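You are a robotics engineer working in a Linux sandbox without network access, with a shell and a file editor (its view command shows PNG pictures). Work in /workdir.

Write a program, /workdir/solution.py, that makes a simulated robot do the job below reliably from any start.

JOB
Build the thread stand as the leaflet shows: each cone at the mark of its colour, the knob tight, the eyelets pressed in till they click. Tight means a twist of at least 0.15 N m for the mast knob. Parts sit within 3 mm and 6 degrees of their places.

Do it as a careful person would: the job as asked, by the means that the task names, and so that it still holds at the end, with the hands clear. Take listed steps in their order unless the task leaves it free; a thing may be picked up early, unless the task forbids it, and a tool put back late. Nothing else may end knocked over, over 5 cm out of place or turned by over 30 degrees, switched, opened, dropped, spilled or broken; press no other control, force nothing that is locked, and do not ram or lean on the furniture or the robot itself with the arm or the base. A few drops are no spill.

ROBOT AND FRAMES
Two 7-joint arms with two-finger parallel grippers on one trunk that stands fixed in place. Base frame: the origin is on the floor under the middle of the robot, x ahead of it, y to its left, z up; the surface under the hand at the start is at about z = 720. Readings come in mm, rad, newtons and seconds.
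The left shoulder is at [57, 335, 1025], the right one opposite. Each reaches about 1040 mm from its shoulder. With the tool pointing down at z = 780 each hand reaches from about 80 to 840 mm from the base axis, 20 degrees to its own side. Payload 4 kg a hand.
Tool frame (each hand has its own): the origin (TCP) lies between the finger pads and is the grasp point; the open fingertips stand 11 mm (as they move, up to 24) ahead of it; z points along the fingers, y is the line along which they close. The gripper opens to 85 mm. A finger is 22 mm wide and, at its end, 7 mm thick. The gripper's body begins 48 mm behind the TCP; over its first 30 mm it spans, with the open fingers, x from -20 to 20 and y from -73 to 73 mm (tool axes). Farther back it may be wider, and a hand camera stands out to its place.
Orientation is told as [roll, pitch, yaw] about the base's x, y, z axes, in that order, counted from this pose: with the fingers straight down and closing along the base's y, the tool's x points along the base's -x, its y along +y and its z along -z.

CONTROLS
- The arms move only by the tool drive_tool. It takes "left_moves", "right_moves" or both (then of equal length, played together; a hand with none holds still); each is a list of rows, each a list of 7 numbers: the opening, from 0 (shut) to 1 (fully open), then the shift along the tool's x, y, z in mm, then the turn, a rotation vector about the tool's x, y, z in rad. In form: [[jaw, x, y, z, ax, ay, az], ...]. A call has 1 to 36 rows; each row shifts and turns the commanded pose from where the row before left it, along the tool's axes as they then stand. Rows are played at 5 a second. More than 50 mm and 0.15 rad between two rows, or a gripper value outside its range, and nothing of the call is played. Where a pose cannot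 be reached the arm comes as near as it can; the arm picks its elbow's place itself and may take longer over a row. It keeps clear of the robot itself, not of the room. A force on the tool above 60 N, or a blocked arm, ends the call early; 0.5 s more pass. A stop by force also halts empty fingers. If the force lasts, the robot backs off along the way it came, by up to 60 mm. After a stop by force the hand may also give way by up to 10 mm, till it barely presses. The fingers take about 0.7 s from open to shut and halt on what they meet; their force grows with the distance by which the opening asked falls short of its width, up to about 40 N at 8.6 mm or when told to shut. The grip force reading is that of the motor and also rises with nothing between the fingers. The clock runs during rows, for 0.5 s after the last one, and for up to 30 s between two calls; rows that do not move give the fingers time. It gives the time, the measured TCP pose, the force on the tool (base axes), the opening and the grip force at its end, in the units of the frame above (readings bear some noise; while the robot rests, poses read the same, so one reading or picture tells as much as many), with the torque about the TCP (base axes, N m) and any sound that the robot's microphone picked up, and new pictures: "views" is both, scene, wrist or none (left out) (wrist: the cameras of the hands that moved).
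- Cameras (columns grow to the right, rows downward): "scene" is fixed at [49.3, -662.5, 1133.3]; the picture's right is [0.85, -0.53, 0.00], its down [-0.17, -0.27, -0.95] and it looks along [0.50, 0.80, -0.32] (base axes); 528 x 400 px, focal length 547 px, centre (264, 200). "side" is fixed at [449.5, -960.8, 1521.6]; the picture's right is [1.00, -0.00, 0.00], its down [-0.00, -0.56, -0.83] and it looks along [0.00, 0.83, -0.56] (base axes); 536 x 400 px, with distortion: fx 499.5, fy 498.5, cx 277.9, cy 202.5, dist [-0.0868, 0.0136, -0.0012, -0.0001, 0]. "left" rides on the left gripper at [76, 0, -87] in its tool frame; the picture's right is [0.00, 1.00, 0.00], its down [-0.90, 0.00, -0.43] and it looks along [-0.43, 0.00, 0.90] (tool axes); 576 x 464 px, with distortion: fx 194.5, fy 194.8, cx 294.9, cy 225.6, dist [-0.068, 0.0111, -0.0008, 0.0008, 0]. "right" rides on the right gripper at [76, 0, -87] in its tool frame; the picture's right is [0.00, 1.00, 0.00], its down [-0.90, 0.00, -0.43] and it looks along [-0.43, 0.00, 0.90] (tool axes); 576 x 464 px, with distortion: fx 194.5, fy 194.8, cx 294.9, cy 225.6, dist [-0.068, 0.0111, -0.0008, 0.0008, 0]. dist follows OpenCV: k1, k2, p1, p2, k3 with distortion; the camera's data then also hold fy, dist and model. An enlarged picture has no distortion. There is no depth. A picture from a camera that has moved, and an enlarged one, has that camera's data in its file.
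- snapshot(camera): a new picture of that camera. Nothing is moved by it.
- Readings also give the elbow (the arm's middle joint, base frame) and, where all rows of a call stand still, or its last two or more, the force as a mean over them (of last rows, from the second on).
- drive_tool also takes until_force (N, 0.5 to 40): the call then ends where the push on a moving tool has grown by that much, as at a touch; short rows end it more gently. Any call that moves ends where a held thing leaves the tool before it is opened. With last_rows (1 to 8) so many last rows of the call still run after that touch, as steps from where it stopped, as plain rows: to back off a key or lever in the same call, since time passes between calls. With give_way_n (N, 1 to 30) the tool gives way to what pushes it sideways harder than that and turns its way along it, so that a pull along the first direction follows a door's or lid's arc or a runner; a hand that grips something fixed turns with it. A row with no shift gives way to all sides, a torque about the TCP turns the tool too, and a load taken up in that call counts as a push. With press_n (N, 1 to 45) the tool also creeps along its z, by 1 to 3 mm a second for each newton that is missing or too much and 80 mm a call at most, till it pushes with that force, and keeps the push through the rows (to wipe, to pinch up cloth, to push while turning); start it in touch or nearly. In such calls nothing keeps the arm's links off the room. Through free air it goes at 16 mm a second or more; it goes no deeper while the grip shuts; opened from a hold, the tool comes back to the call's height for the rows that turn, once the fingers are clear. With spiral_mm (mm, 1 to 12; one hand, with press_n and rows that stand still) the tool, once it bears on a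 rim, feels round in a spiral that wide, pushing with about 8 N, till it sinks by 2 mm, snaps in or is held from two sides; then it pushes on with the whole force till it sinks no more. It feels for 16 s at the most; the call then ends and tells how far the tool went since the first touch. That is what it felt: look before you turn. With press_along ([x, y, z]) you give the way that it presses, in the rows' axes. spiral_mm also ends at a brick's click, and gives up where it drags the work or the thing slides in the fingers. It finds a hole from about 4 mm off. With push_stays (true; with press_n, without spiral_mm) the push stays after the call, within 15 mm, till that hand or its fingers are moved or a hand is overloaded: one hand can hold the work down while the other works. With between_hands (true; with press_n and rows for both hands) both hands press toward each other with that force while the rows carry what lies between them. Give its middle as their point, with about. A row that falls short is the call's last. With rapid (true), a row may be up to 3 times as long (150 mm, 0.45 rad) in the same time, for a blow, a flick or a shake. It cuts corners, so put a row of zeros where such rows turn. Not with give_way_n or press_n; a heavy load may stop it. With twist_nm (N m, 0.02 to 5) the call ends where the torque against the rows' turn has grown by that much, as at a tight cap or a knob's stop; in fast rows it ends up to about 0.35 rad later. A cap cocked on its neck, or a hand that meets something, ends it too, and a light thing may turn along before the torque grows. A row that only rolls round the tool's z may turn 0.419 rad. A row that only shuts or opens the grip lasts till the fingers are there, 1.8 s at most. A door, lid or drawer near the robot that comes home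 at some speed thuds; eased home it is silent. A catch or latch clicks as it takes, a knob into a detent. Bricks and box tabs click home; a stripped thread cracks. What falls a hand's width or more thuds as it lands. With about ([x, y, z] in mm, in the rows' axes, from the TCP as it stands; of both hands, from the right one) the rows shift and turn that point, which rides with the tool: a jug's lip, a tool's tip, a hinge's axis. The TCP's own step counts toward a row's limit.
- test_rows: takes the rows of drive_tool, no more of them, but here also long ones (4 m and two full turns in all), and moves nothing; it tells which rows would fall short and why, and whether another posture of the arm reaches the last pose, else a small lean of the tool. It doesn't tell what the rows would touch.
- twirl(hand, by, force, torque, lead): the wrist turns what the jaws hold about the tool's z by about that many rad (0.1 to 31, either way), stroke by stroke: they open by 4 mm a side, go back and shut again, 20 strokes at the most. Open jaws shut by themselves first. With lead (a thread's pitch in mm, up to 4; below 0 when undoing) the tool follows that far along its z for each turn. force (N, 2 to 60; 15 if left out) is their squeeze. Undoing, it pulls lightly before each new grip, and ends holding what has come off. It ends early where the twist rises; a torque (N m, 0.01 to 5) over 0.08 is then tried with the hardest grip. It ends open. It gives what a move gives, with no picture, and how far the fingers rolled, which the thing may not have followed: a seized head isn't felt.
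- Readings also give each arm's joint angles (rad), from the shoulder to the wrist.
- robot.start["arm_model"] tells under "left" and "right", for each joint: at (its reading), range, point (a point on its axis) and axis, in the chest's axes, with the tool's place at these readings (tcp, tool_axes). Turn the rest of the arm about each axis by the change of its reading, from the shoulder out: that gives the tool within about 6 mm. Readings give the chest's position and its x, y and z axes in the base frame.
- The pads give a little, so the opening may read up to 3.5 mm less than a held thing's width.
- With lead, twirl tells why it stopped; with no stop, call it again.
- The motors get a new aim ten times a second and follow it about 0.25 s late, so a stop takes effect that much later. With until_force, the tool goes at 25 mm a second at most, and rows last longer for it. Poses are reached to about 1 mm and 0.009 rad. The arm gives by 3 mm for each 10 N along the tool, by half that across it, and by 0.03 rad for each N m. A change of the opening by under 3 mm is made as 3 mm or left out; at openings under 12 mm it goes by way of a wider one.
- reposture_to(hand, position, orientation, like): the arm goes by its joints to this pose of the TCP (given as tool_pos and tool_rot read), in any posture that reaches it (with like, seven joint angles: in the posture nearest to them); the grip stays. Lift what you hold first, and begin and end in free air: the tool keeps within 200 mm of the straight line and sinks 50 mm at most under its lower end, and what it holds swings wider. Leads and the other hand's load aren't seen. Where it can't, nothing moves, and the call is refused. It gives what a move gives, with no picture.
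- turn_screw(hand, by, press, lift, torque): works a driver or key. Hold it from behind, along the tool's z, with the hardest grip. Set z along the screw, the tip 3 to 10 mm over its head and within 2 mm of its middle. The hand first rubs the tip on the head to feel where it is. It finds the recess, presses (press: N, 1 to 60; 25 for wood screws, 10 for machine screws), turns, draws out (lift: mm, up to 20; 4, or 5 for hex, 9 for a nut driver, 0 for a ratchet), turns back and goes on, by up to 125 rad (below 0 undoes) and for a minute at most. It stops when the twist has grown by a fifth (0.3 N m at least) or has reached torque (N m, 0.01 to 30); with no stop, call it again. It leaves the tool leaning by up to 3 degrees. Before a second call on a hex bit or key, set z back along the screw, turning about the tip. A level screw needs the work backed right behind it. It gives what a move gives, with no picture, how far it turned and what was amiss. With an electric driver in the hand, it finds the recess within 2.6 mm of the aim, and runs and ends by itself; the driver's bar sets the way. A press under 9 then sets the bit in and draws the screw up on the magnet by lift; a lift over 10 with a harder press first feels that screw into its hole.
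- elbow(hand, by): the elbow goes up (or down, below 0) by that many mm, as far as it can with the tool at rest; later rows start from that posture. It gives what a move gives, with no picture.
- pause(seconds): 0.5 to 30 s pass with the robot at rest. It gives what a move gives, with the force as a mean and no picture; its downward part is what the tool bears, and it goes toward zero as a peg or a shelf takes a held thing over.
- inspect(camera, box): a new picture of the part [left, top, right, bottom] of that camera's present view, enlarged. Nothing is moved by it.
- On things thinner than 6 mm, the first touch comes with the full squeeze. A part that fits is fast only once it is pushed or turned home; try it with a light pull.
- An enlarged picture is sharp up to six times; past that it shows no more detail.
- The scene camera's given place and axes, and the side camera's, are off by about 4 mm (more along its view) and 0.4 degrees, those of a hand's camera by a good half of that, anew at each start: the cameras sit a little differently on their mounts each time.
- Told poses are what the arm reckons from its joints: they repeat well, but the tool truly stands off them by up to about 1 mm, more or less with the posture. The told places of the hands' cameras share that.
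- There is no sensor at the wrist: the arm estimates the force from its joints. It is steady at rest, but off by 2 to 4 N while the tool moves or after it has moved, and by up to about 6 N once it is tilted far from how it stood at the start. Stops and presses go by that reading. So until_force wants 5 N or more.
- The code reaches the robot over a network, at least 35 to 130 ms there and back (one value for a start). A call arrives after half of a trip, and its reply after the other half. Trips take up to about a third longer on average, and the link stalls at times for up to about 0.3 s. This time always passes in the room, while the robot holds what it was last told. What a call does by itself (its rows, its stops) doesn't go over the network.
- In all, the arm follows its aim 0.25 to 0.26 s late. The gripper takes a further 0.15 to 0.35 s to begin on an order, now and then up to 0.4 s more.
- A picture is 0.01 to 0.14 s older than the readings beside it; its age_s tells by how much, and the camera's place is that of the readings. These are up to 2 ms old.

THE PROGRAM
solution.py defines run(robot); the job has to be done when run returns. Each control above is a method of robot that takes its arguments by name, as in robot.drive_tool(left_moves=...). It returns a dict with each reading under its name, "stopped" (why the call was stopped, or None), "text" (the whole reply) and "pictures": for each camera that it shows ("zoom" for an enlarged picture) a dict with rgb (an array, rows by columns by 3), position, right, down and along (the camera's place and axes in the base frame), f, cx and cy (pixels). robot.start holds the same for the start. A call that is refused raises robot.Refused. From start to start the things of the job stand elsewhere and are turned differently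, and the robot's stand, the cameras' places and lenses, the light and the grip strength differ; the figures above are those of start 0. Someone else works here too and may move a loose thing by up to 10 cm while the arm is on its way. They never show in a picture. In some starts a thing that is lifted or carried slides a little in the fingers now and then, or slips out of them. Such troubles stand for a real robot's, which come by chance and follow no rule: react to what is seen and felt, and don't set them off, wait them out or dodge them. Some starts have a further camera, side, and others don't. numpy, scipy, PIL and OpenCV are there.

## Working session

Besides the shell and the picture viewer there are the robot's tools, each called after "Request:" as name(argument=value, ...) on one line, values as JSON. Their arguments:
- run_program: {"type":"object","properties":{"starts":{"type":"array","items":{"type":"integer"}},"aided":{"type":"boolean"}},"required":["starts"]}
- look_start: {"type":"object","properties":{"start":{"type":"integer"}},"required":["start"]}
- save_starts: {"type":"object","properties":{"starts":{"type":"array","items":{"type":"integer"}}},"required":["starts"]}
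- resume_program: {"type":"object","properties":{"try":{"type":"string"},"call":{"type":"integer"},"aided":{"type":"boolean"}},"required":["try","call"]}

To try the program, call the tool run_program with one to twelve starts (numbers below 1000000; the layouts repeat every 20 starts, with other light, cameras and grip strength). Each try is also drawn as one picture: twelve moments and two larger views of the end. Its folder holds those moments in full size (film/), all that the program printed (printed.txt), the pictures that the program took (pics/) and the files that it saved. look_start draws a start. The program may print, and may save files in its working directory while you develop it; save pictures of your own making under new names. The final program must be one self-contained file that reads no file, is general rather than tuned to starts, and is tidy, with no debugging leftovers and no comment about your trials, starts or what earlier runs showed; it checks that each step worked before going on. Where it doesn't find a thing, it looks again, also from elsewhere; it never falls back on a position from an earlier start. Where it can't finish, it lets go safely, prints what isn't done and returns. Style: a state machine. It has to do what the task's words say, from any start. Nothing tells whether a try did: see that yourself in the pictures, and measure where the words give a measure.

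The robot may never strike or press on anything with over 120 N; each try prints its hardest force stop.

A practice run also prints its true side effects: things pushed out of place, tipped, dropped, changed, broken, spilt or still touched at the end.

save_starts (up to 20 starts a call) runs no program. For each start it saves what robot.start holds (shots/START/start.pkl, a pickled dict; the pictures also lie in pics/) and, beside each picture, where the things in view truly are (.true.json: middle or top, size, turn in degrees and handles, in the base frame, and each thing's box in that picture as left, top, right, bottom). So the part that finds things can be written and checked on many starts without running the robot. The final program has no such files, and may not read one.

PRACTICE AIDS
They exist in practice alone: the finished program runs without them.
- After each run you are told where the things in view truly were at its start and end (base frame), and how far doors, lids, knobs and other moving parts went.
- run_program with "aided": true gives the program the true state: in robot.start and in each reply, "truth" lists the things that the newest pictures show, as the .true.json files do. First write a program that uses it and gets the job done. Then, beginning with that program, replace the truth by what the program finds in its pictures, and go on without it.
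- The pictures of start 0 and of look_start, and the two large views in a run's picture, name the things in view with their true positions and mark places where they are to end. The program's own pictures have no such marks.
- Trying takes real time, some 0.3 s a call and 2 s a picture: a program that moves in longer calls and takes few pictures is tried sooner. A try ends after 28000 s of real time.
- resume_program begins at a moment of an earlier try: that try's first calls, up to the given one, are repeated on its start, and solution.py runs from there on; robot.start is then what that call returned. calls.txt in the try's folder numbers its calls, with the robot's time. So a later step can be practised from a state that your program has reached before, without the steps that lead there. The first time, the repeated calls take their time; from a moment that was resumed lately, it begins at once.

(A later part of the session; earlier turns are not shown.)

```bash
cd /workdir/dev; cat p3_vision.py p4_hand.py
```

```text
# ---------------------------------------------------------------- pictures and model fits

LENS_SPREAD = np.array([2.0, 2.0, 2.0, 0.004, 0.004, 0.004])


class Lens:
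    """A hand camera's told mount in the tool's axes, and how far its true pose is off that."""

    def __init__(self, mount):
        self.mount = mount
        self.error = Pose()


class View:
    """A picture from a hand's camera, with the camera's pose when it was taken."""

    def __init__(self, picture, lens):
        self.rgb = np.asarray(picture["rgb"], np.float32)
        axes = np.array([picture["right"], picture["down"], picture["along"]], float).T
        self.told = Pose(picture["position"], Rotation.from_matrix(axes).as_matrix())
        self.lens = lens
        self.f = np.array([picture["f"], picture.get("fy", picture["f"])], float)
        self.centre = np.array([picture["cx"], picture["cy"]], float)
        self.dist = picture.get("dist")
        self.size = np.array(self.rgb.shape[1::-1])
        self.hand_solids = []
        self._smooth = {}

    @property
    def camera(self):
        return self.told @ self.lens.error

    @property
    def tool(self):
        return self.told @ self.lens.mount.inverse()

    def project(self, points, camera=None):
        camera = camera or self.camera
        local = (np.asarray(points, float) - camera.p) @ camera.R
        flat = np.clip(local[..., :2] / np.maximum(local[..., 2:], 1.0), -4, 4)
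        if self.dist is not None:
            k1, k2, p1, p2 = self.dist[:4]
            x, y = flat[..., 0], flat[..., 1]
            r2 = x * x + y * y
            gain = 1 + k1 * r2 + k2 * r2 * r2
            flat = np.stack([x * gain + 2 * p1 * x * y + p2 * (r2 + 2 * x * x),
                             y * gain + 2 * p2 * x * y + p1 * (r2 + 2 * y * y)], -1)
        return flat * self.f + self.centre - 0.5

    def scale(self, point):
        """Pixels per mm at a point."""
        camera = self.camera
        return self.f[0] / max((point - camera.p) @ camera.R[:, 2], 20.0)

    def inside(self, pixels, margin=3):
        return np.all((pixels >= margin) & (pixels < self.size - 1 - margin), axis=-1)

    def read(self, pixels, blur=0.0):
        """The colours at a two-dimensional array of pixel places."""
        blur = round(blur * 2) / 2
        if blur not in self._smooth:
            self._smooth[blur] = cv2.GaussianBlur(self.rgb, (0, 0), blur) if blur else self.rgb
        return cv2.remap(self._smooth[blur], pixels.astype(np.float32), None, cv2.INTER_LINEAR,
                         borderMode=cv2.BORDER_REPLICATE)

    def shows(self, points, solids=()):
        """Which points are in the picture, and behind neither the hand nor the solids."""
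        eye = self.camera.p
        shown = self.inside(self.project(points))
        if shown.any():
            low, high = np.minimum(points.min(0), eye), np.maximum(points.max(0), eye)
            for solid in [*self.hand_solids, *solids]:
                if np.all(solid.low < high + 2) and np.all(solid.high > low - 2):
                    shown[shown] = ~solid.hides(eye, points[shown])
        return shown


class Edges:
    """Points along a model's outline as one view shows it, with their outward normals."""

    def __init__(self, view, model, pose, solids=()):
        self.view = view
        eye = pose.inverse()(view.camera.p)
        pieces = [p for p in model if p.solid or eye[2] > p.foot]
        flat = [view.project(pose(p.corners)).astype(np.float32) for p in pieces]
        rings = [cv2.convexHull(f, clockwise=False, returnPoints=False)[:, 0] for f in flat]
        rows = [(np.zeros((0, 3)), np.zeros((0, 2)), np.zeros((0, 3)), np.zeros(0))]
        for piece, pixels, ring in zip(pieces, flat, rings):
            if not piece.weight or len(ring) < 3:
                continue
            following = np.roll(ring, -1)
            sides = (pixels[following] - pixels[ring]).astype(float)
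            length = np.linalg.norm(sides, axis=1) + 1e-9
            ends = np.cumsum(length)
            count = int(np.clip(ends[-1] / 4, 16, 140))
            along = (np.arange(count) + 0.5) * ends[-1] / count
            k = np.minimum(np.searchsorted(ends, along), len(ring) - 1)
            share = ((along - ends[k] + length[k]) / length[k])[:, None]
            points = piece.corners[ring[k]] * (1 - share) + piece.corners[following[k]] * share
            normals = sides[k][:, ::-1] * [1, -1] / length[k][:, None]
            outside = view.project(pose(points)) + normals * 0.7
            keep = np.ones(count, bool)
            for cover, corners, outline in zip(pieces, flat, rings):
                if cover is not piece and cover.covers(piece, eye):
                    keep &= ~within(corners[outline], outside)
            rows.append((points[keep], normals[keep], np.tile(SHADES[piece.colour], (keep.sum(), 1)),
                         np.full(keep.sum(), piece.weight)))
        columns = [np.concatenate(column) for column in zip(*rows)]
        shown = view.shows(pose(columns[0]), solids)
        self.points, self.normals, self.shades, self.weights = (column[shown] for column in columns)
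        self.share = shown.mean() if len(shown) else 0.0

    def contrast(self, pixels, blur):
        """How clearly the expected edge shows at pixels (points x places x 2), and the colour step."""
        half = self.normals[:, None] * max(0.8, blur)
        inner, outer = self.view.read(pixels - half, blur), self.view.read(pixels + half, blur)
        change = inner - outer
        signed = np.any(self.shades != 0, axis=1)[:, None]
        step = np.where(signed, np.einsum("ijk,ik->ij", change, self.shades),
                        np.sqrt((change ** 2).mean(-1)))
        return step / ((inner + outer).mean(-1) / 2 + 40), step

    def seek(self, pose, reach):
        """Finds where the picture's edges lie, within reach (pixels) along each normal."""
        start = self.view.project(pose(self.points))
        blur = float(np.clip(reach / 5, 1.0, 3.0))
        offsets = np.linspace(-reach, reach, 2 * int(min(reach * 2, 20)) + 1)
        clear, step = self.contrast(start[:, None] + offsets[:, None] * self.normals[:, None], blur)
        middle = step[:, 1:-1]
        peak = (middle >= step[:, :-2]) & (middle > step[:, 2:])
        merit = np.sqrt(np.maximum(clear[:, 1:-1], 0)) * np.exp(-(offsets[1:-1] / reach) ** 2) * peak
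        best = merit.argmax(1) + 1
        row = np.arange(len(best))
        before, top, after = (step[row, best + k] for k in (-1, 0, 1))
        fine = np.clip(0.5 * (after - before) / np.maximum(2 * top - before - after, 1e-6), -1, 1)
        self.found = start + (offsets[best] + fine * (offsets[1] - offsets[0]))[:, None] * self.normals
        self.trust = np.clip((clear[row, best] - 0.01) / 0.05, 0, 1) * peak[row, best - 1]
        self.reach = np.full(len(best), reach)

    def misfit(self, pose):
        return ((self.view.project(pose(self.points)) - self.found) * self.normals).sum(1)


def within(polygon, pixels):
    """Which pixels lie in a convex polygon, as cv2.convexHull orders it."""
    sides = np.roll(polygon, -1, 0) - polygon
    away = pixels[:, None] - polygon
    return np.all(sides[:, 0] * away[..., 1] - sides[:, 1] * away[..., 0] >= 0, axis=1)


def slide_to_match(views, model, pose, radius, solids=(), axes=np.eye(3)[:2]):
    """The best match of the outline when it is slid along two axes: score and pose."""
    sets = [e for e in (Edges(v, model, pose, solids) for v in views) if len(e.points) >= 10]
    if not sets:
        return 0.0, pose
    scales = [e.view.scale(pose(e.points.mean(0))) for e in sets]
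    step = max(radius / 14, 1.0 / max(scales))
    line = np.arange(-np.ceil(radius / step), np.ceil(radius / step) + 1) * step
    shifts = np.stack(np.meshgrid(line, line), -1).reshape(-1, 2) @ axes
    score = 0.0
    for edges, scale in zip(sets, scales):
        pixels = edges.view.project(pose(edges.points)[:, None] + shifts)
        clear = edges.contrast(pixels, float(np.clip(step * scale * 0.7, 1, 4)))[0]
        score = score + edges.weights @ (np.tanh(clear / 0.12) * edges.view.inside(pixels))
    return float(score.max() / sum(e.weights.sum() for e in sets)), pose.moved(shifts[score.argmax()])


def leeway(shifts, turns, axes=np.eye(3), lever=np.zeros(3)):
    """The ways in which a pose may be off: shifts along and turns about axes (columns).

    lever leads from the point that it turns about to its origin.
    """
    rows = [np.r_[axis * size, 0, 0, 0] for axis, size in zip(axes.T, shifts) if size]
    rows += [np.r_[np.cross(axis, lever), axis] * size for axis, size in zip(axes.T, turns) if size]
    return np.array(rows)


def fit(views, model, pose, ways, reach=3.0, solids=(), lens=None):
    """Fits a model's pose, and the error of a lens if one is given, to the edges in the views.

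    Gives the pose and the share of the visible outline that the pictures bear out.
    """
    first, first_error = pose, lens and lens.error
    amount = np.zeros(len(ways) + (6 if lens else 0))

    def take(values):
        if lens:
            lens.error = first_error.nudged(values[-6:] * LENS_SPREAD)
        return first.nudged(values[:len(ways)] @ ways)

    def misfit(values):
        trial = take(values)
        return np.concatenate([e.misfit(trial) for e in sets])

    for span in np.geomspace(max(reach, 0.8), 0.8, 4).tolist() + [0.8]:
        sets = [e for e in (Edges(v, model, pose, solids) for v in views) if len(e.points) >= 8]
        if not sets:
            return first, 0.0
        for edges in sets:
            edges.seek(pose, max(span * edges.view.scale(pose(edges.points.mean(0))), 2.5))
        limit, trust, weight = (np.concatenate(c) for c in zip(*[(e.reach, e.trust, e.weights) for e in sets]))
        miss = misfit(amount)
        slope = np.array([(misfit(amount + d) - miss) / 0.01 for d in np.eye(len(amount)) * 0.01]).T
        for _ in range(4):
            share = 0.25 * weight * trust / (1 + (miss / (0.25 * limit)) ** 2) / np.maximum(limit / 4, 1) ** 2
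            normal = slope.T @ (slope * share[:, None]) + np.eye(len(amount))
            change = -np.linalg.solve(normal, slope.T @ (share * miss) + amount)
            amount, miss = amount + change, miss + slope @ change
        pose = take(amount)
    return pose, float(weight @ (trust * (np.abs(miss) < 0.5 * limit)) / weight.sum())

# ---------------------------------------------------------------- the hands

FULL_OPENING = 85.0
UPPER_ARM, FOREARM, WRIST_LENGTH = 421.0, 315.0, 309.0
SHORTEST_ARM, LONGEST_ARM = 252.0, 728.0
MOST_BEND = deg(112)


def finger_length(opening):
    """How far the fingertips stand ahead of the TCP."""
    return float(np.interp(opening, (0, 12, 28, 40, 54, 70, 85), (24, 24.3, 23.5, 22.4, 20.2, 16.1, 11)))


@functools.lru_cache
def hand_shape(opening):
    """The pieces of the hand that its camera can see, and points all over it, in the tool's axes."""
    tip, gap = finger_length(opening), opening / 2
    knuckle = 66 + 8 * opening / FULL_OPENING

    def limb(side, *sections):
        return Piece([(a * x, side * y, z) for x, near, far, z in sections for a in (1, -1) for y in (near, far)])

    seen = [Piece(block(42, 70, -80, -48))]
    for side in (1, -1):
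        seen += [limb(side, (11, gap, gap + 7.5, tip), (11, gap, gap + 7.5, tip - 38)),
                 limb(side, (7, gap + 7, gap + 9, tip - 3), (9, gap + 5, gap + 15, tip - 38)),
                 limb(side, (15, gap + 2, gap + 28, tip - 37), (20, gap - 1, gap + 30, tip - 50), (20, 6, knuckle, -80))]
    rest = [drum((46, -142), (46, -78))[::4], drum((50, -355), (50, -142))[::4], block(44, 36, -122, -76, 80),
            block(30, 34, -128, -82, -52), block(60, 96, -182, -146, 56)]
    return seen, np.vstack([piece.skin(6.0) for piece in seen] + [Piece(c).skin(14.0) for c in rest])


class Arm:
    """The kinematics of one arm, from the robot's own description."""

    def __init__(self, model, chest, side):
        self.at = np.array(model["at"], float)
        self.axes = np.array(model["axis"], float) @ chest.R.T
        self.axes /= np.linalg.norm(self.axes, axis=1)[:, None]
        self.points = chest(model["point"])
        self.tool = chest @ Pose(model["tcp"], np.array(model["tool_axes"]).T)
        self.shoulder = vec(*self.points[0][:2], self.points[1][2])
        self.side = side

    def bearing(self, place):
        return float(np.arctan2(place[1] - self.shoulder[1], place[0] - self.shoulder[0]))

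    def length(self, tool):
        return np.linalg.norm(tool((0, 0, -WRIST_LENGTH)) - self.shoulder)

    def slack(self, tool):
        """How much farther the arm could stretch or fold, and the wrist bend, than this pose needs."""
        length = self.length(tool)
        along = (tool((0, 0, -WRIST_LENGTH)) - self.shoulder) / length
        upward = (UP - along * along[2]) / np.sqrt(1 - along[2] ** 2)
        cosine = np.clip((length ** 2 + FOREARM ** 2 - UPPER_ARM ** 2) / (2 * length * FOREARM), -1, 1)
        forearm = cosine * along - np.sqrt(1 - cosine ** 2) * upward
        bend = np.arccos(np.clip(forearm @ tool.R[:, 2], -1, 1))
        return min(LONGEST_ARM - length, length - SHORTEST_ARM, (MOST_BEND - bend) * WRIST_LENGTH)

    def headroom(self, tool):
        """How far the tool can rise from this pose."""
        wrist = tool((0, 0, -WRIST_LENGTH)) - self.shoulder
        return np.sqrt(max((LONGEST_ARM - 1) ** 2 - wrist[:2] @ wrist[:2], 0)) - wrist[2]

    def within_reach(self, tool):
        """The pose, drawn toward the shoulder as far as it has to be."""
        for _ in range(3):
            tool = tool.moved(heading(self.bearing(tool.p)) * min(LONGEST_ARM - 8 - self.length(tool), 0))
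        return tool

    def winding(self, tool):
        """The wrist's turn away from the end of its range, from 0 to a full turn."""
        return (self.side * (tool.yaw - self.bearing(tool.p))) % (2 * np.pi)

    def joints_for(self, tool):
        """Joint angles that reach a pose with the elbow up and a little outward."""
        angles = np.array([-self.side * self.bearing(tool.p), 0.7, -0.3, 1.3, 0, 1.2,
                           np.pi - self.winding(tool)])
        for _ in range(60):
            link, points, axes = Pose(), [], []
            for point, axis, change in zip(self.points, self.axes, angles - self.at):
                points.append(link(point))
                axes.append(link.R @ axis)
                swing = turn(axis * change)
                link = link @ Pose(point - swing @ point, swing)
            reached = link @ self.tool
            miss = np.r_[tool.p - reached.p, 300 * turn_vector(tool.R @ reached.R.T)]
            slope = np.vstack([np.cross(axes, reached.p - points).T, 300 * np.array(axes).T])
            slope[:, 2] = 0
            step = np.linalg.solve(slope.T @ slope + 25 * np.eye(7), slope.T @ miss)
            angles += step / max(1, np.abs(step).max() / 0.3)
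            angles[3] = max(angles[3], 0.1)
        angles[6] = np.clip(angles[6], -2.9, 2.9)
        return angles


class Hand:
    """One arm with its gripper and camera.

    aim is the pose that it was last told to take, load the thing in its fingers, and hold
    that thing's pose in the tool's axes. balks are the poses at which the present step went wrong.
    """

    def __init__(self, robot, name, readings):
        self.robot, self.name, self.side, self.readings = robot, name, SIDE[name], readings
        chest = Pose(readings["chest position"], np.array(readings["chest axes"]).T)
        self.arm = Arm(robot.start["arm_model"][name], chest, self.side)
        self.rest = Pose.tool((330, self.side * 420, 1060), self.side * deg(90))
        self.aim, self.bias = self.pose, Pose()
        self.jaw = float(np.clip(self.opening / FULL_OPENING, 0, 1))
        self.still, self.balks = True, []
        self.load, self.hold, self.span = None, Pose(), 0.0
        self.lens = Lens(Pose())
        self.wide = View(robot.snapshot(camera=name)["pictures"][name], self.lens)
        self.lens.mount = self.pose.inverse() @ self.wide.told

    def reading(self, what):
        return self.readings[f"{self.name}_{what}"]

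    @property
    def pose(self):
        angles = self.reading("tool_rot")
        return Pose(self.reading("tool_pos"), Rotation.from_euler("xyz", angles).as_matrix() @ TOOL_DOWN)

    @property
    def seen(self):
        """The tool's pose among the things as its camera last placed them."""
        return self.pose @ self.bias

    @property
    def opening(self):
        return float(self.reading("width"))

    @property
    def force(self):
        return np.array(self.reading("force"), float)

    @property
    def torque(self):
        return np.array(self.reading("ft_torque"), float)

    @property
    def held(self):
        """The pose of the load."""
        return self.seen @ self.hold

    def note(self, reply):
        self.readings.update(reply)
        self.still = False
        return reply

    def pause(self, seconds=0.5):
        self.note(self.robot.pause(seconds=seconds))
        self.still = True
        self.mind_load()

    def mind_load(self, stopped=None):
        if self.load and (self.opening < self.span - 6 or "left the tool" in (stopped or "")):
            self.load = None
            raise Dropped("the part left the fingers")

    def play(self, rows, **options):
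        """Plays rows of shifts and turns; gives the reason if they were stopped."""
        for first in range(0, len(rows), 36):
            moves = [[self.jaw, *map(float, row)] for row in rows[first:first + 36]]
            reply = self.note(self.robot.drive_tool(**{f"{self.name}_moves": moves}, **options))
            if reply["stopped"]:
                return reply["stopped"]
        return None

    def follow(self, poses, step=45.0, **options):
        """Moves through poses in straight lines; gives the reason if it was stopped."""
        rows, here = [], self.aim
        for there in poses:
            swing, shift = turn_vector(here.R.T @ there.R), there.p - here.p
            most = 0.41 if np.abs(swing[:2]).max() + np.abs(shift @ here.R)[:2].max() < 1e-6 else 0.145
            count = int(max(1, np.ceil(np.linalg.norm(shift) / step), np.ceil(np.linalg.norm(swing) / most)))
            for k in range(count):
                axes = here.R @ turn(swing * k / count)
                rows.append(np.r_[axes.T @ shift / count, swing / count].round(7))
            here = there
        stopped = self.play(rows, **options)
        self.aim = self.pose if stopped else here
        self.mind_load(stopped)
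        return stopped

    def go(self, poses, step=45.0):
        """Moves through free air."""
        stopped = self.follow(poses, step)
        if not stopped and self.pose.distance(self.aim) > 10:
            self.pause()
        if stopped or self.pose.distance(self.aim) > 10:
            self.aim = self.pose
            raise Trouble(f"the {self.name} hand did not get to its place")

    def shift(self, shift, step=45.0, **options):
        return self.follow([self.aim.moved(shift)], step, **options)

    def rise(self, height):
        self.shift(UP * np.clip(self.arm.headroom(self.aim) + 3, 0, height), 10.0)

    def settle(self, tool, point=(0, 0, 0), within=0.5):
        """Goes a short way to a pose and makes up for what a point of the tool then falls short."""
        for attempt in range(5):
            if not self.still:
                self.pause()
            if self.pose.distance(self.aim) > 3.5:
                self.aim = self.pose
            here = self.seen
            miss, swing = tool(point) - here(point), np.linalg.norm(turn_vector(here.R.T @ tool.R))
            if np.linalg.norm(miss * (1, 1, 0.5)) < within + 0.08 * attempt and swing < 0.015:
                return
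            afar = swing >= 0.015 or np.linalg.norm(miss) > 1.5
            self.go([self.aim @ here.inverse() @ tool if afar else self.aim.moved(0.7 * miss)], 15.0)
        self.pause()

    def open_to(self, opening):
        self.load = None
        self.jaw = float(np.clip(opening / FULL_OPENING, 0, 1))
        self.play([np.zeros(6)])

    def unwind(self, tool):
        """Goes to a pose by the joints, in the working posture."""
        angles = Rotation.from_matrix(tool.R @ TOOL_DOWN).as_euler("xyz")
        self.note(self.robot.reposture_to(hand=self.name, position=tool.p.tolist(), orientation=angles.tolist(),
                                          like=self.arm.joints_for(tool).tolist()))
        self.aim = tool

    def camera_over(self, place, height, yaw):
        """The upright tool pose, as near as the arm reaches, that has the camera over a place."""
        x, y = place[:2] - Pose.tool((0, 0, 0), yaw)(self.lens.mount.p)[:2]
        return self.arm.within_reach(Pose.tool((max(x, 250), y, height), yaw))

    def view(self, picture):
        view = View(picture, self.lens)
        view.hand_solids = solids_of(hand_shape(round(self.opening))[0], view.tool)
        self.bias = self.pose.inverse() @ view.tool
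        return view

    def look(self, points=None, margin=8.0):
        """A picture: the whole view, or enlarged to hold the points and a margin (mm) round them."""
        if not self.still:
            self.pause()
        if points is None:
            return self.view(self.robot.snapshot(camera=self.name)["pictures"][self.name])
        camera = self.pose @ self.lens.mount @ self.lens.error
        around = np.asarray(points, float).reshape(-1, 1, 3) + margin * np.vstack([np.eye(3), -np.eye(3)])
        pixels = self.wide.project(around.reshape(-1, 3), camera)
        size = self.wide.size
        low, high = np.clip(pixels.min(0), 0, size), np.clip(pixels.max(0), 0, size)
        half = size * np.clip(((high - low) / size).max(), 1 / 6, 0.95) / 2
        middle = np.clip((low + high) / 2, half, size - half)
        box = [int(round(v)) for v in (*(middle - half), *(middle + half))]
        return self.view(self.robot.inspect(camera=self.name, box=box)["pictures"]["zoom"])
```

```bash
cd /workdir/dev; cat p5_chart.py p6_scene.py
```

```text
# ---------------------------------------------------------------- finding things

COLOURS = ("metal", "grey", "dark", "white", "red", "yellow", "blue", "green", "wood")
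CELL = 3.0
BORDER = 150
FOUND = 0.55


def colour_masks(view):
    """For each of COLOURS, the pixels that have it, judged against the wood of the table."""
    level = np.log(cv2.GaussianBlur(view.rgb, (0, 0), 0.7) + 8)
    red, warm, light = level[..., 0] - level[..., 1], level[..., 1] - level[..., 2], level.mean(-1)
    wood = (red > 0.04) & (red < 0.36) & (warm > 0.16) & (warm < 0.5)
    if wood.sum() < 500:
        return [np.zeros_like(wood)] * len(COLOURS)
    red, warm = red - np.median(red[wood]), warm - np.median(warm[wood])
    weights = wood.astype(np.float32) + 1e-3
    light = light - cv2.GaussianBlur(light * weights, (0, 0), 14) / cv2.GaussianBlur(weights, (0, 0), 14)
    plain = (warm < -0.15) & (warm > -0.56) & (red > -0.42) & (red < 0.0)
    return (plain & (light > -0.75), plain & (light > -0.75) & (light < 0.2), (plain & (light < -0.35)) | (light < -0.9),
            plain & (light > 0.02), (red > 0.35) & (warm < 0), (warm > 0.4) & (np.abs(red) < 0.2),
            (red < -0.36) & (warm < -0.56), (red < -0.5) & (warm > -0.3),
            (np.abs(red) < 0.2) & (warm > -0.15) & (warm < 0.3))


class Chart:
    """What several whole views show over a patch of the table, level by level."""

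    def __init__(self, views, low, high):
        self.views, self.low = views, np.array(low[:2], float)
        axes = [np.arange(a, b, CELL) for a, b in zip(low[:2], high[:2])]
        self.grid = np.stack(np.meshgrid(*axes, [TABLE], indexing="ij"), -1)[:, :, 0]
        self.masks, self.levels = [], {}
        for view in views:
            free = np.ones(view.rgb.shape[:2], np.float32)
            for solid in view.hand_solids:
                cv2.fillConvexPoly(free, cv2.convexHull(view.project(solid.corners).astype(np.int32)), 0)
            free = cv2.erode(free, np.ones((7, 7)))
            self.masks.append([mask * free for mask in colour_masks(view)] + [free])

    def level(self, height):
        """For each colour, the share of the views that show it at each place at this height."""
        height = 5 * round(height / 5) if height < 50 else 10 * round(height / 10)
        if height not in self.levels:
            points, total = self.grid + UP * height, 0.0
            for view, masks in zip(self.views, self.masks):
                rays = points - view.camera.p
                steep = (np.maximum(-rays[..., 2:], 0) / np.linalg.norm(rays, axis=-1, keepdims=True)) ** 4
                pixels = view.project(points).astype(np.float32)
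                total = total + steep * np.dstack([cv2.remap(mask, pixels, None, cv2.INTER_LINEAR) for mask in masks])
            shares = np.moveaxis(total[..., :-1] / (total[..., -1:] + 0.01), -1, 0).astype(np.float32)
            self.levels[height] = {colour: np.pad(share, BORDER, "edge") for colour, share in zip(COLOURS, shares)}
        return self.levels[height]

    def mean(self, colour, points):
        """For each place of a model, the share of its points that have a colour."""
        rows, columns = self.grid.shape[:2]
        cells = np.round(points[:, :2] / CELL).astype(int) + BORDER
        return sum(self.level(z)[colour][i:i + rows, j:j + columns] for (i, j), z in zip(cells, points[:, 2])) / len(points)

    def guesses(self, kind, poses, count):
        """The likeliest places for a kind that rests in one of the poses: scores and poses."""
        scores = np.array([np.mean([self.mean(colour, inner) - 0.8 * self.mean(colour, outer)
                                    for colour, inner, outer in probes(kind, pose)], axis=0) for pose in poses])
        best = ndimage.gaussian_filter(scores.max(0), 0.7)
        peaks = np.argwhere((best == ndimage.maximum_filter(best, 9)) & (best > 0.25))
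        peaks = sorted(peaks, key=lambda cell: -best[tuple(cell)])[:count]
        return [(float(best[i, j]), poses[scores[:, i, j].argmax()].moved(self.grid[i, j])) for i, j in peaks]


def probes(kind, pose):
    """For each coloured piece, points that should have its colour and points that should not."""
    if kind.probes:
        return [(colour, pose(inner), pose(outer)) for colour, inner, outer in kind.probes]
    found, ways = [], circle(1, 0, count=10)
    for piece in kind.model:
        if piece.colour in COLOURS:
            corners = pose(piece.corners)
            middle = corners.mean(0)
            few = corners[np.linspace(0, len(corners) - 1, min(len(corners), 14)).astype(int)] - middle
            inner = middle + np.vstack([few * (0.7 if piece.solid else 0.5), few[::3] * 0.35])
            outer = [corners[(corners @ (ways + UP * rise).T).argmax(0)] + ways * 7 for rise in (-0.5, 0.5)]
            found.append((piece.colour, inner, np.vstack(outer)))
    return found


def turns_of(kind, middle=0.0, span=np.pi, step=deg(6)):
    """Upright poses at the origin that differ for this kind."""
    if not kind.period:
        return [Pose()]
    span = min(span, kind.period / 2)
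    step = step if kind.period > np.pi else deg(15)
    return [Pose.upright((0, 0, 0), middle + yaw) for yaw in np.arange(-span, span - 1e-6, step)]


def lies_of(kind):
    """For each way in which a part can come to rest, the poses at the origin that differ for its kind."""
    lies = [turns_of(kind)]
    for rest in kind.rests[1:]:
        if kind.period > np.pi or rest.R[2, 0] > -1e-3:
            span = 0.1 if rest.tilt > 3.1 and not kind.period else np.pi if kind.reversible else 2 * np.pi
            lies.append([Pose.upright((0, 0, 0), yaw) @ rest for yaw in np.arange(0, span, deg(10))])
    return lies


def tipped(kind, pose, angle):
    """A resting pose with one end propped up."""
    middle, level = pose(kind.middle), pose(kind.corners)[:, 2].min()
    pose = Pose(middle, turn(pose.R[:, 1] * angle)) @ pose.moved(-middle)
    return pose.raised(level - pose(kind.corners)[:, 2].min())


def on_table(kind, pose, size=4.0):
    """The ways in which a thing that rests on a level surface may be off."""
    spins = kind.period or abs(pose.R[2, 2]) < 0.95
    return leeway((size, size, 0), (0, 0, 0.1 if spins else 0), lever=pose.p - pose(kind.middle))


class Thing:
    """A thing of some kind, where it was last seen. It moves with the thing that it sits on."""

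    def __init__(self, kind, pose, host=None):
        self.kind, self.host = kind, host
        self.pose = pose

    @property
    def pose(self):
        return self.host.pose @ self.seat if self.host else self.seat

    @pose.setter
    def pose(self, pose):
        self.seat = self.host.pose.inverse() @ pose if self.host else pose

    @property
    def points(self):
        return self.pose(self.kind.corners)

    @property
    def middle(self):
        return self.pose(self.kind.middle)

    def put(self, pose, host=None):
        self.host = host
        self.pose = pose

    def land(self, pose):
        """Notes it on the table, right under a pose."""
        self.put(pose.raised(TABLE - pose(self.kind.corners)[:, 2].min()))

    def rides_on(self, other):
        return self.host is not None and (self.host is other or self.host.rides_on(other))

    def solids(self):
        return solids_of(self.kind.model, self.pose)


class Scene:
    """Everything that is known to stand on the table."""

    def __init__(self):
        self.things = []
        self.base = self.rack = self.room = None

    def add(self, kind, pose, host=None):
        self.things.append(Thing(kind, pose, host))
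        return self.things[-1]

    def solids(self, *without):
        return [solid for thing in self.things if thing not in without for solid in thing.solids()]

    def obstacles(self, *without):
        return self.solids(*without) + (self.room.solids() if self.room else [])

    def has_room(self, kind, pose, others):
        """Whether a thing could be there: on the table or on another thing, and not inside one."""
        points = pose(kind.skin)
        if self.room and abs(self.room.pose.inverse()(points.mean(0))[0]) > TABLE_DEPTH / 2 - 5:
            return False
        low = points[points[:, 2] < points[:, 2].min() + 8]
        borne = low[:, 2].min() < TABLE + 3 or gap(others, low - UP * 4, 1.0) < 0
        return borne and gap(others, points, 1.0) > -5 and gap(others, low.mean(0, keepdims=True), 2.0) > 1

    def spot(self, chart, kind, poses, *without, tries=10):
        """Where the chart's pictures show things of a kind: merits and poses, the best first."""
        found, others = [], self.solids(*without)
        for score, guess in chart.guesses(kind, poses, 200):
            if len(found) < tries and self.has_room(kind, guess, others):
                views = [view for view in chart.views if view.scale(guess.p) > 0.3]
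                pose, support = match(views, kind, guess, 6 + kind.height / 8, others)
                found.append((float(np.sqrt(score * support)), pose))
        return sorted(found, key=lambda entry: -entry[0])

    def identify(self, views, thing, guess):
        """How close views show a part that rests somehow near a guess: the support for it, its pose and its host."""
        kind, solids = thing.kind, self.solids(thing)
        place, levels = guess.middle, {TABLE, round(guess.points[:, 2].min())}

        def likeliest(poses, count):
            trials = [slide_to_match(views, kind.model, pose, 10 + kind.height / 6, solids) for pose in poses]
            return [pose for score, pose in sorted(trials, key=lambda trial: -trial[0])[:count]]

        def best(fits):
            found = [(0.0, guess.pose, None)]
            for pose, support in fits:
                if guess.host and pose.tilt < 0.1 and np.linalg.norm(pose.p - guess.pose.p) < 4:
                    found.append((support + 0.08, pose, guess.host))
                elif self.has_room(kind, pose, solids):
                    found.append((support, pose, None))
            return max(found, key=lambda entry: entry[0] + 0.05 * (entry[1].tilt < 0.1))

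        poses = likeliest([pose.moved(vec(*(place - pose(kind.middle))[:2], level))
                           for level in levels for poses in lies_of(kind) for pose in poses], 4)
        fits = [fit(views, kind.model, pose, on_table(kind, pose), 6.0, solids) for pose in [guess.pose, *poses]]
        if best(fits)[0] >= 0.7:
            return best(fits)
        # It may lie propped on something.
        for pose in likeliest([tipped(kind, pose, deg(angle)) for pose in poses for angle in (-30, -15, 0, 15, 30)], 4):
            for reach in (12.0, 6.0):
                ways = leeway((4, 4, 8), (0.15, 0.15, 0.15), lever=pose.p - pose(kind.middle))
                pose, support = fit(views, kind.model, pose, ways, reach, solids)
            fits.append((pose, support - 0.08))
        return best(fits)

    def follow_up(self, chart, anchor):
        """Finds the base or the rack in a chart, with what it carries; tells whether it is there."""
        riders = [thing for thing in self.things if thing.rides_on(anchor)]
        kind = rack_with([(t.kind, t.seat.p) for t in riders]) if anchor is self.rack else anchor.kind
        hiding = self.solids(anchor, *riders) if anchor is self.rack else self.solids(anchor)
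        if fit(chart.views, kind.model, anchor.pose, on_table(kind, anchor.pose, 1.0), 3.0, hiding)[1] > 0.5:
            return True
        found = [entry for pose in turns_of(kind, anchor.pose.yaw, deg(32), deg(8)) if probes(kind, pose)
                 for entry in self.spot(chart, kind, [pose], anchor, *riders, tries=1)]
        merit, pose = max(found, key=lambda entry: entry[0], default=(0, None))
        if merit > FOUND:
            anchor.pose = pose
        return merit > FOUND

    def room_round(self, thing):
        """A function that tells how far places are, seen from above, from all other things."""
        taken = KDTree(np.vstack([other.pose(other.kind.skin)[:, :2] for other in self.things if other is not thing]))
        return lambda places: taken.query(places[..., :2])[0]

    def free_ways(self, thing):
        """The shifts by which a part can slide without coming up against anything."""
        skin, ways = thing.pose(thing.kind.skin), [np.zeros(3)]
        others = [solid for solid in self.solids(thing) if solid.high[2] > skin[:, 2].min() + 4]
        least = gap(others, skin, 2.0) - 1
        for yaw in thing.pose.yaw + np.arange(0, 6.2, deg(15)):
            steps = (heading(yaw) * length for length in range(10, 150, 10))
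            ways += itertools.takewhile(lambda way: gap(others, skin + way, 2.0) > least, steps)
        return np.array(ways)

    def free_places(self, thing, near):
        """Places on the table with room for a part and the hand round it; the roomy ones near a point first."""
        grid = np.array([vec(x, y, TABLE) for x in np.arange(-TABLE_DEPTH / 2 + 60, TABLE_DEPTH / 2 - 60, 20)
                         for y in range(-300, 301, 20)]) + vec(self.room.pose.p[0], self.base.pose.p[1])
        room = self.room_round(thing)(grid) - np.linalg.norm(thing.kind.corners[:, :2], axis=1).max()
        places = []
        for i in np.argsort(np.linalg.norm(grid - near, axis=1) / 10 - np.minimum(room, 90)):
            if room[i] > 20 and all(np.linalg.norm(grid[i] - place) > 70 for place in places):
                places.append(grid[i])
        return places[:10]

    def layings(self, thing, rest, places):
        """The poses in which a part, resting in a certain way, fits on some places."""
        others, poses = self.solids(thing), []
        for place, yaw in itertools.product(places, np.arange(0, 6.2, deg(30))):
            pose = Pose.upright(place, yaw) @ rest
            if gap(others, pose(thing.kind.corners), 15.0) >= 15:
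                poses.append(pose)
        return poses


def match(views, kind, guess, radius, solids, ways=None):
    """Fits a thing whose place is known within a radius, and its turn roughly."""
    yaws = (-8, -4, 0, 4, 8)
    if abs(guess.R[2, 2]) > 0.95:
        yaws = {0: [0], np.pi / 2: range(-30, 46, 15)}.get(kind.period, yaws)
    trials = [slide_to_match(views, kind.model, guess.nudged(np.r_[0, 0, 0, UP * deg(yaw)]), radius, solids)
              for yaw in yaws]
    best = max(trials, key=lambda trial: trial[0])[1]
    return fit(views, kind.model, best, on_table(kind, best) if ways is None else ways, 4.0, solids)


def refit(views, kind, pose, ways, radius, solids):
    """Fits a thing where it should be; if the pictures do not bear that out, within a radius."""
    found = fit(views, kind.model, pose, ways, 4.0, solids)
    if found[1] < 0.7:
        found = max(found, match(views, kind, pose, radius, solids, ways), key=lambda entry: entry[1])
    return found


def shown(view, kind, pose, solids):
    """The share of a thing's outline that a view should show."""
    return Edges(view, kind.model, pose, solids).share


def gap(solids, points, limit):
    low, high = points.min(0) - limit, points.max(0) + limit
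    return min([limit] + [s.gap(points, limit) for s in solids if np.all(s.low < high) and np.all(s.high > low)])
```

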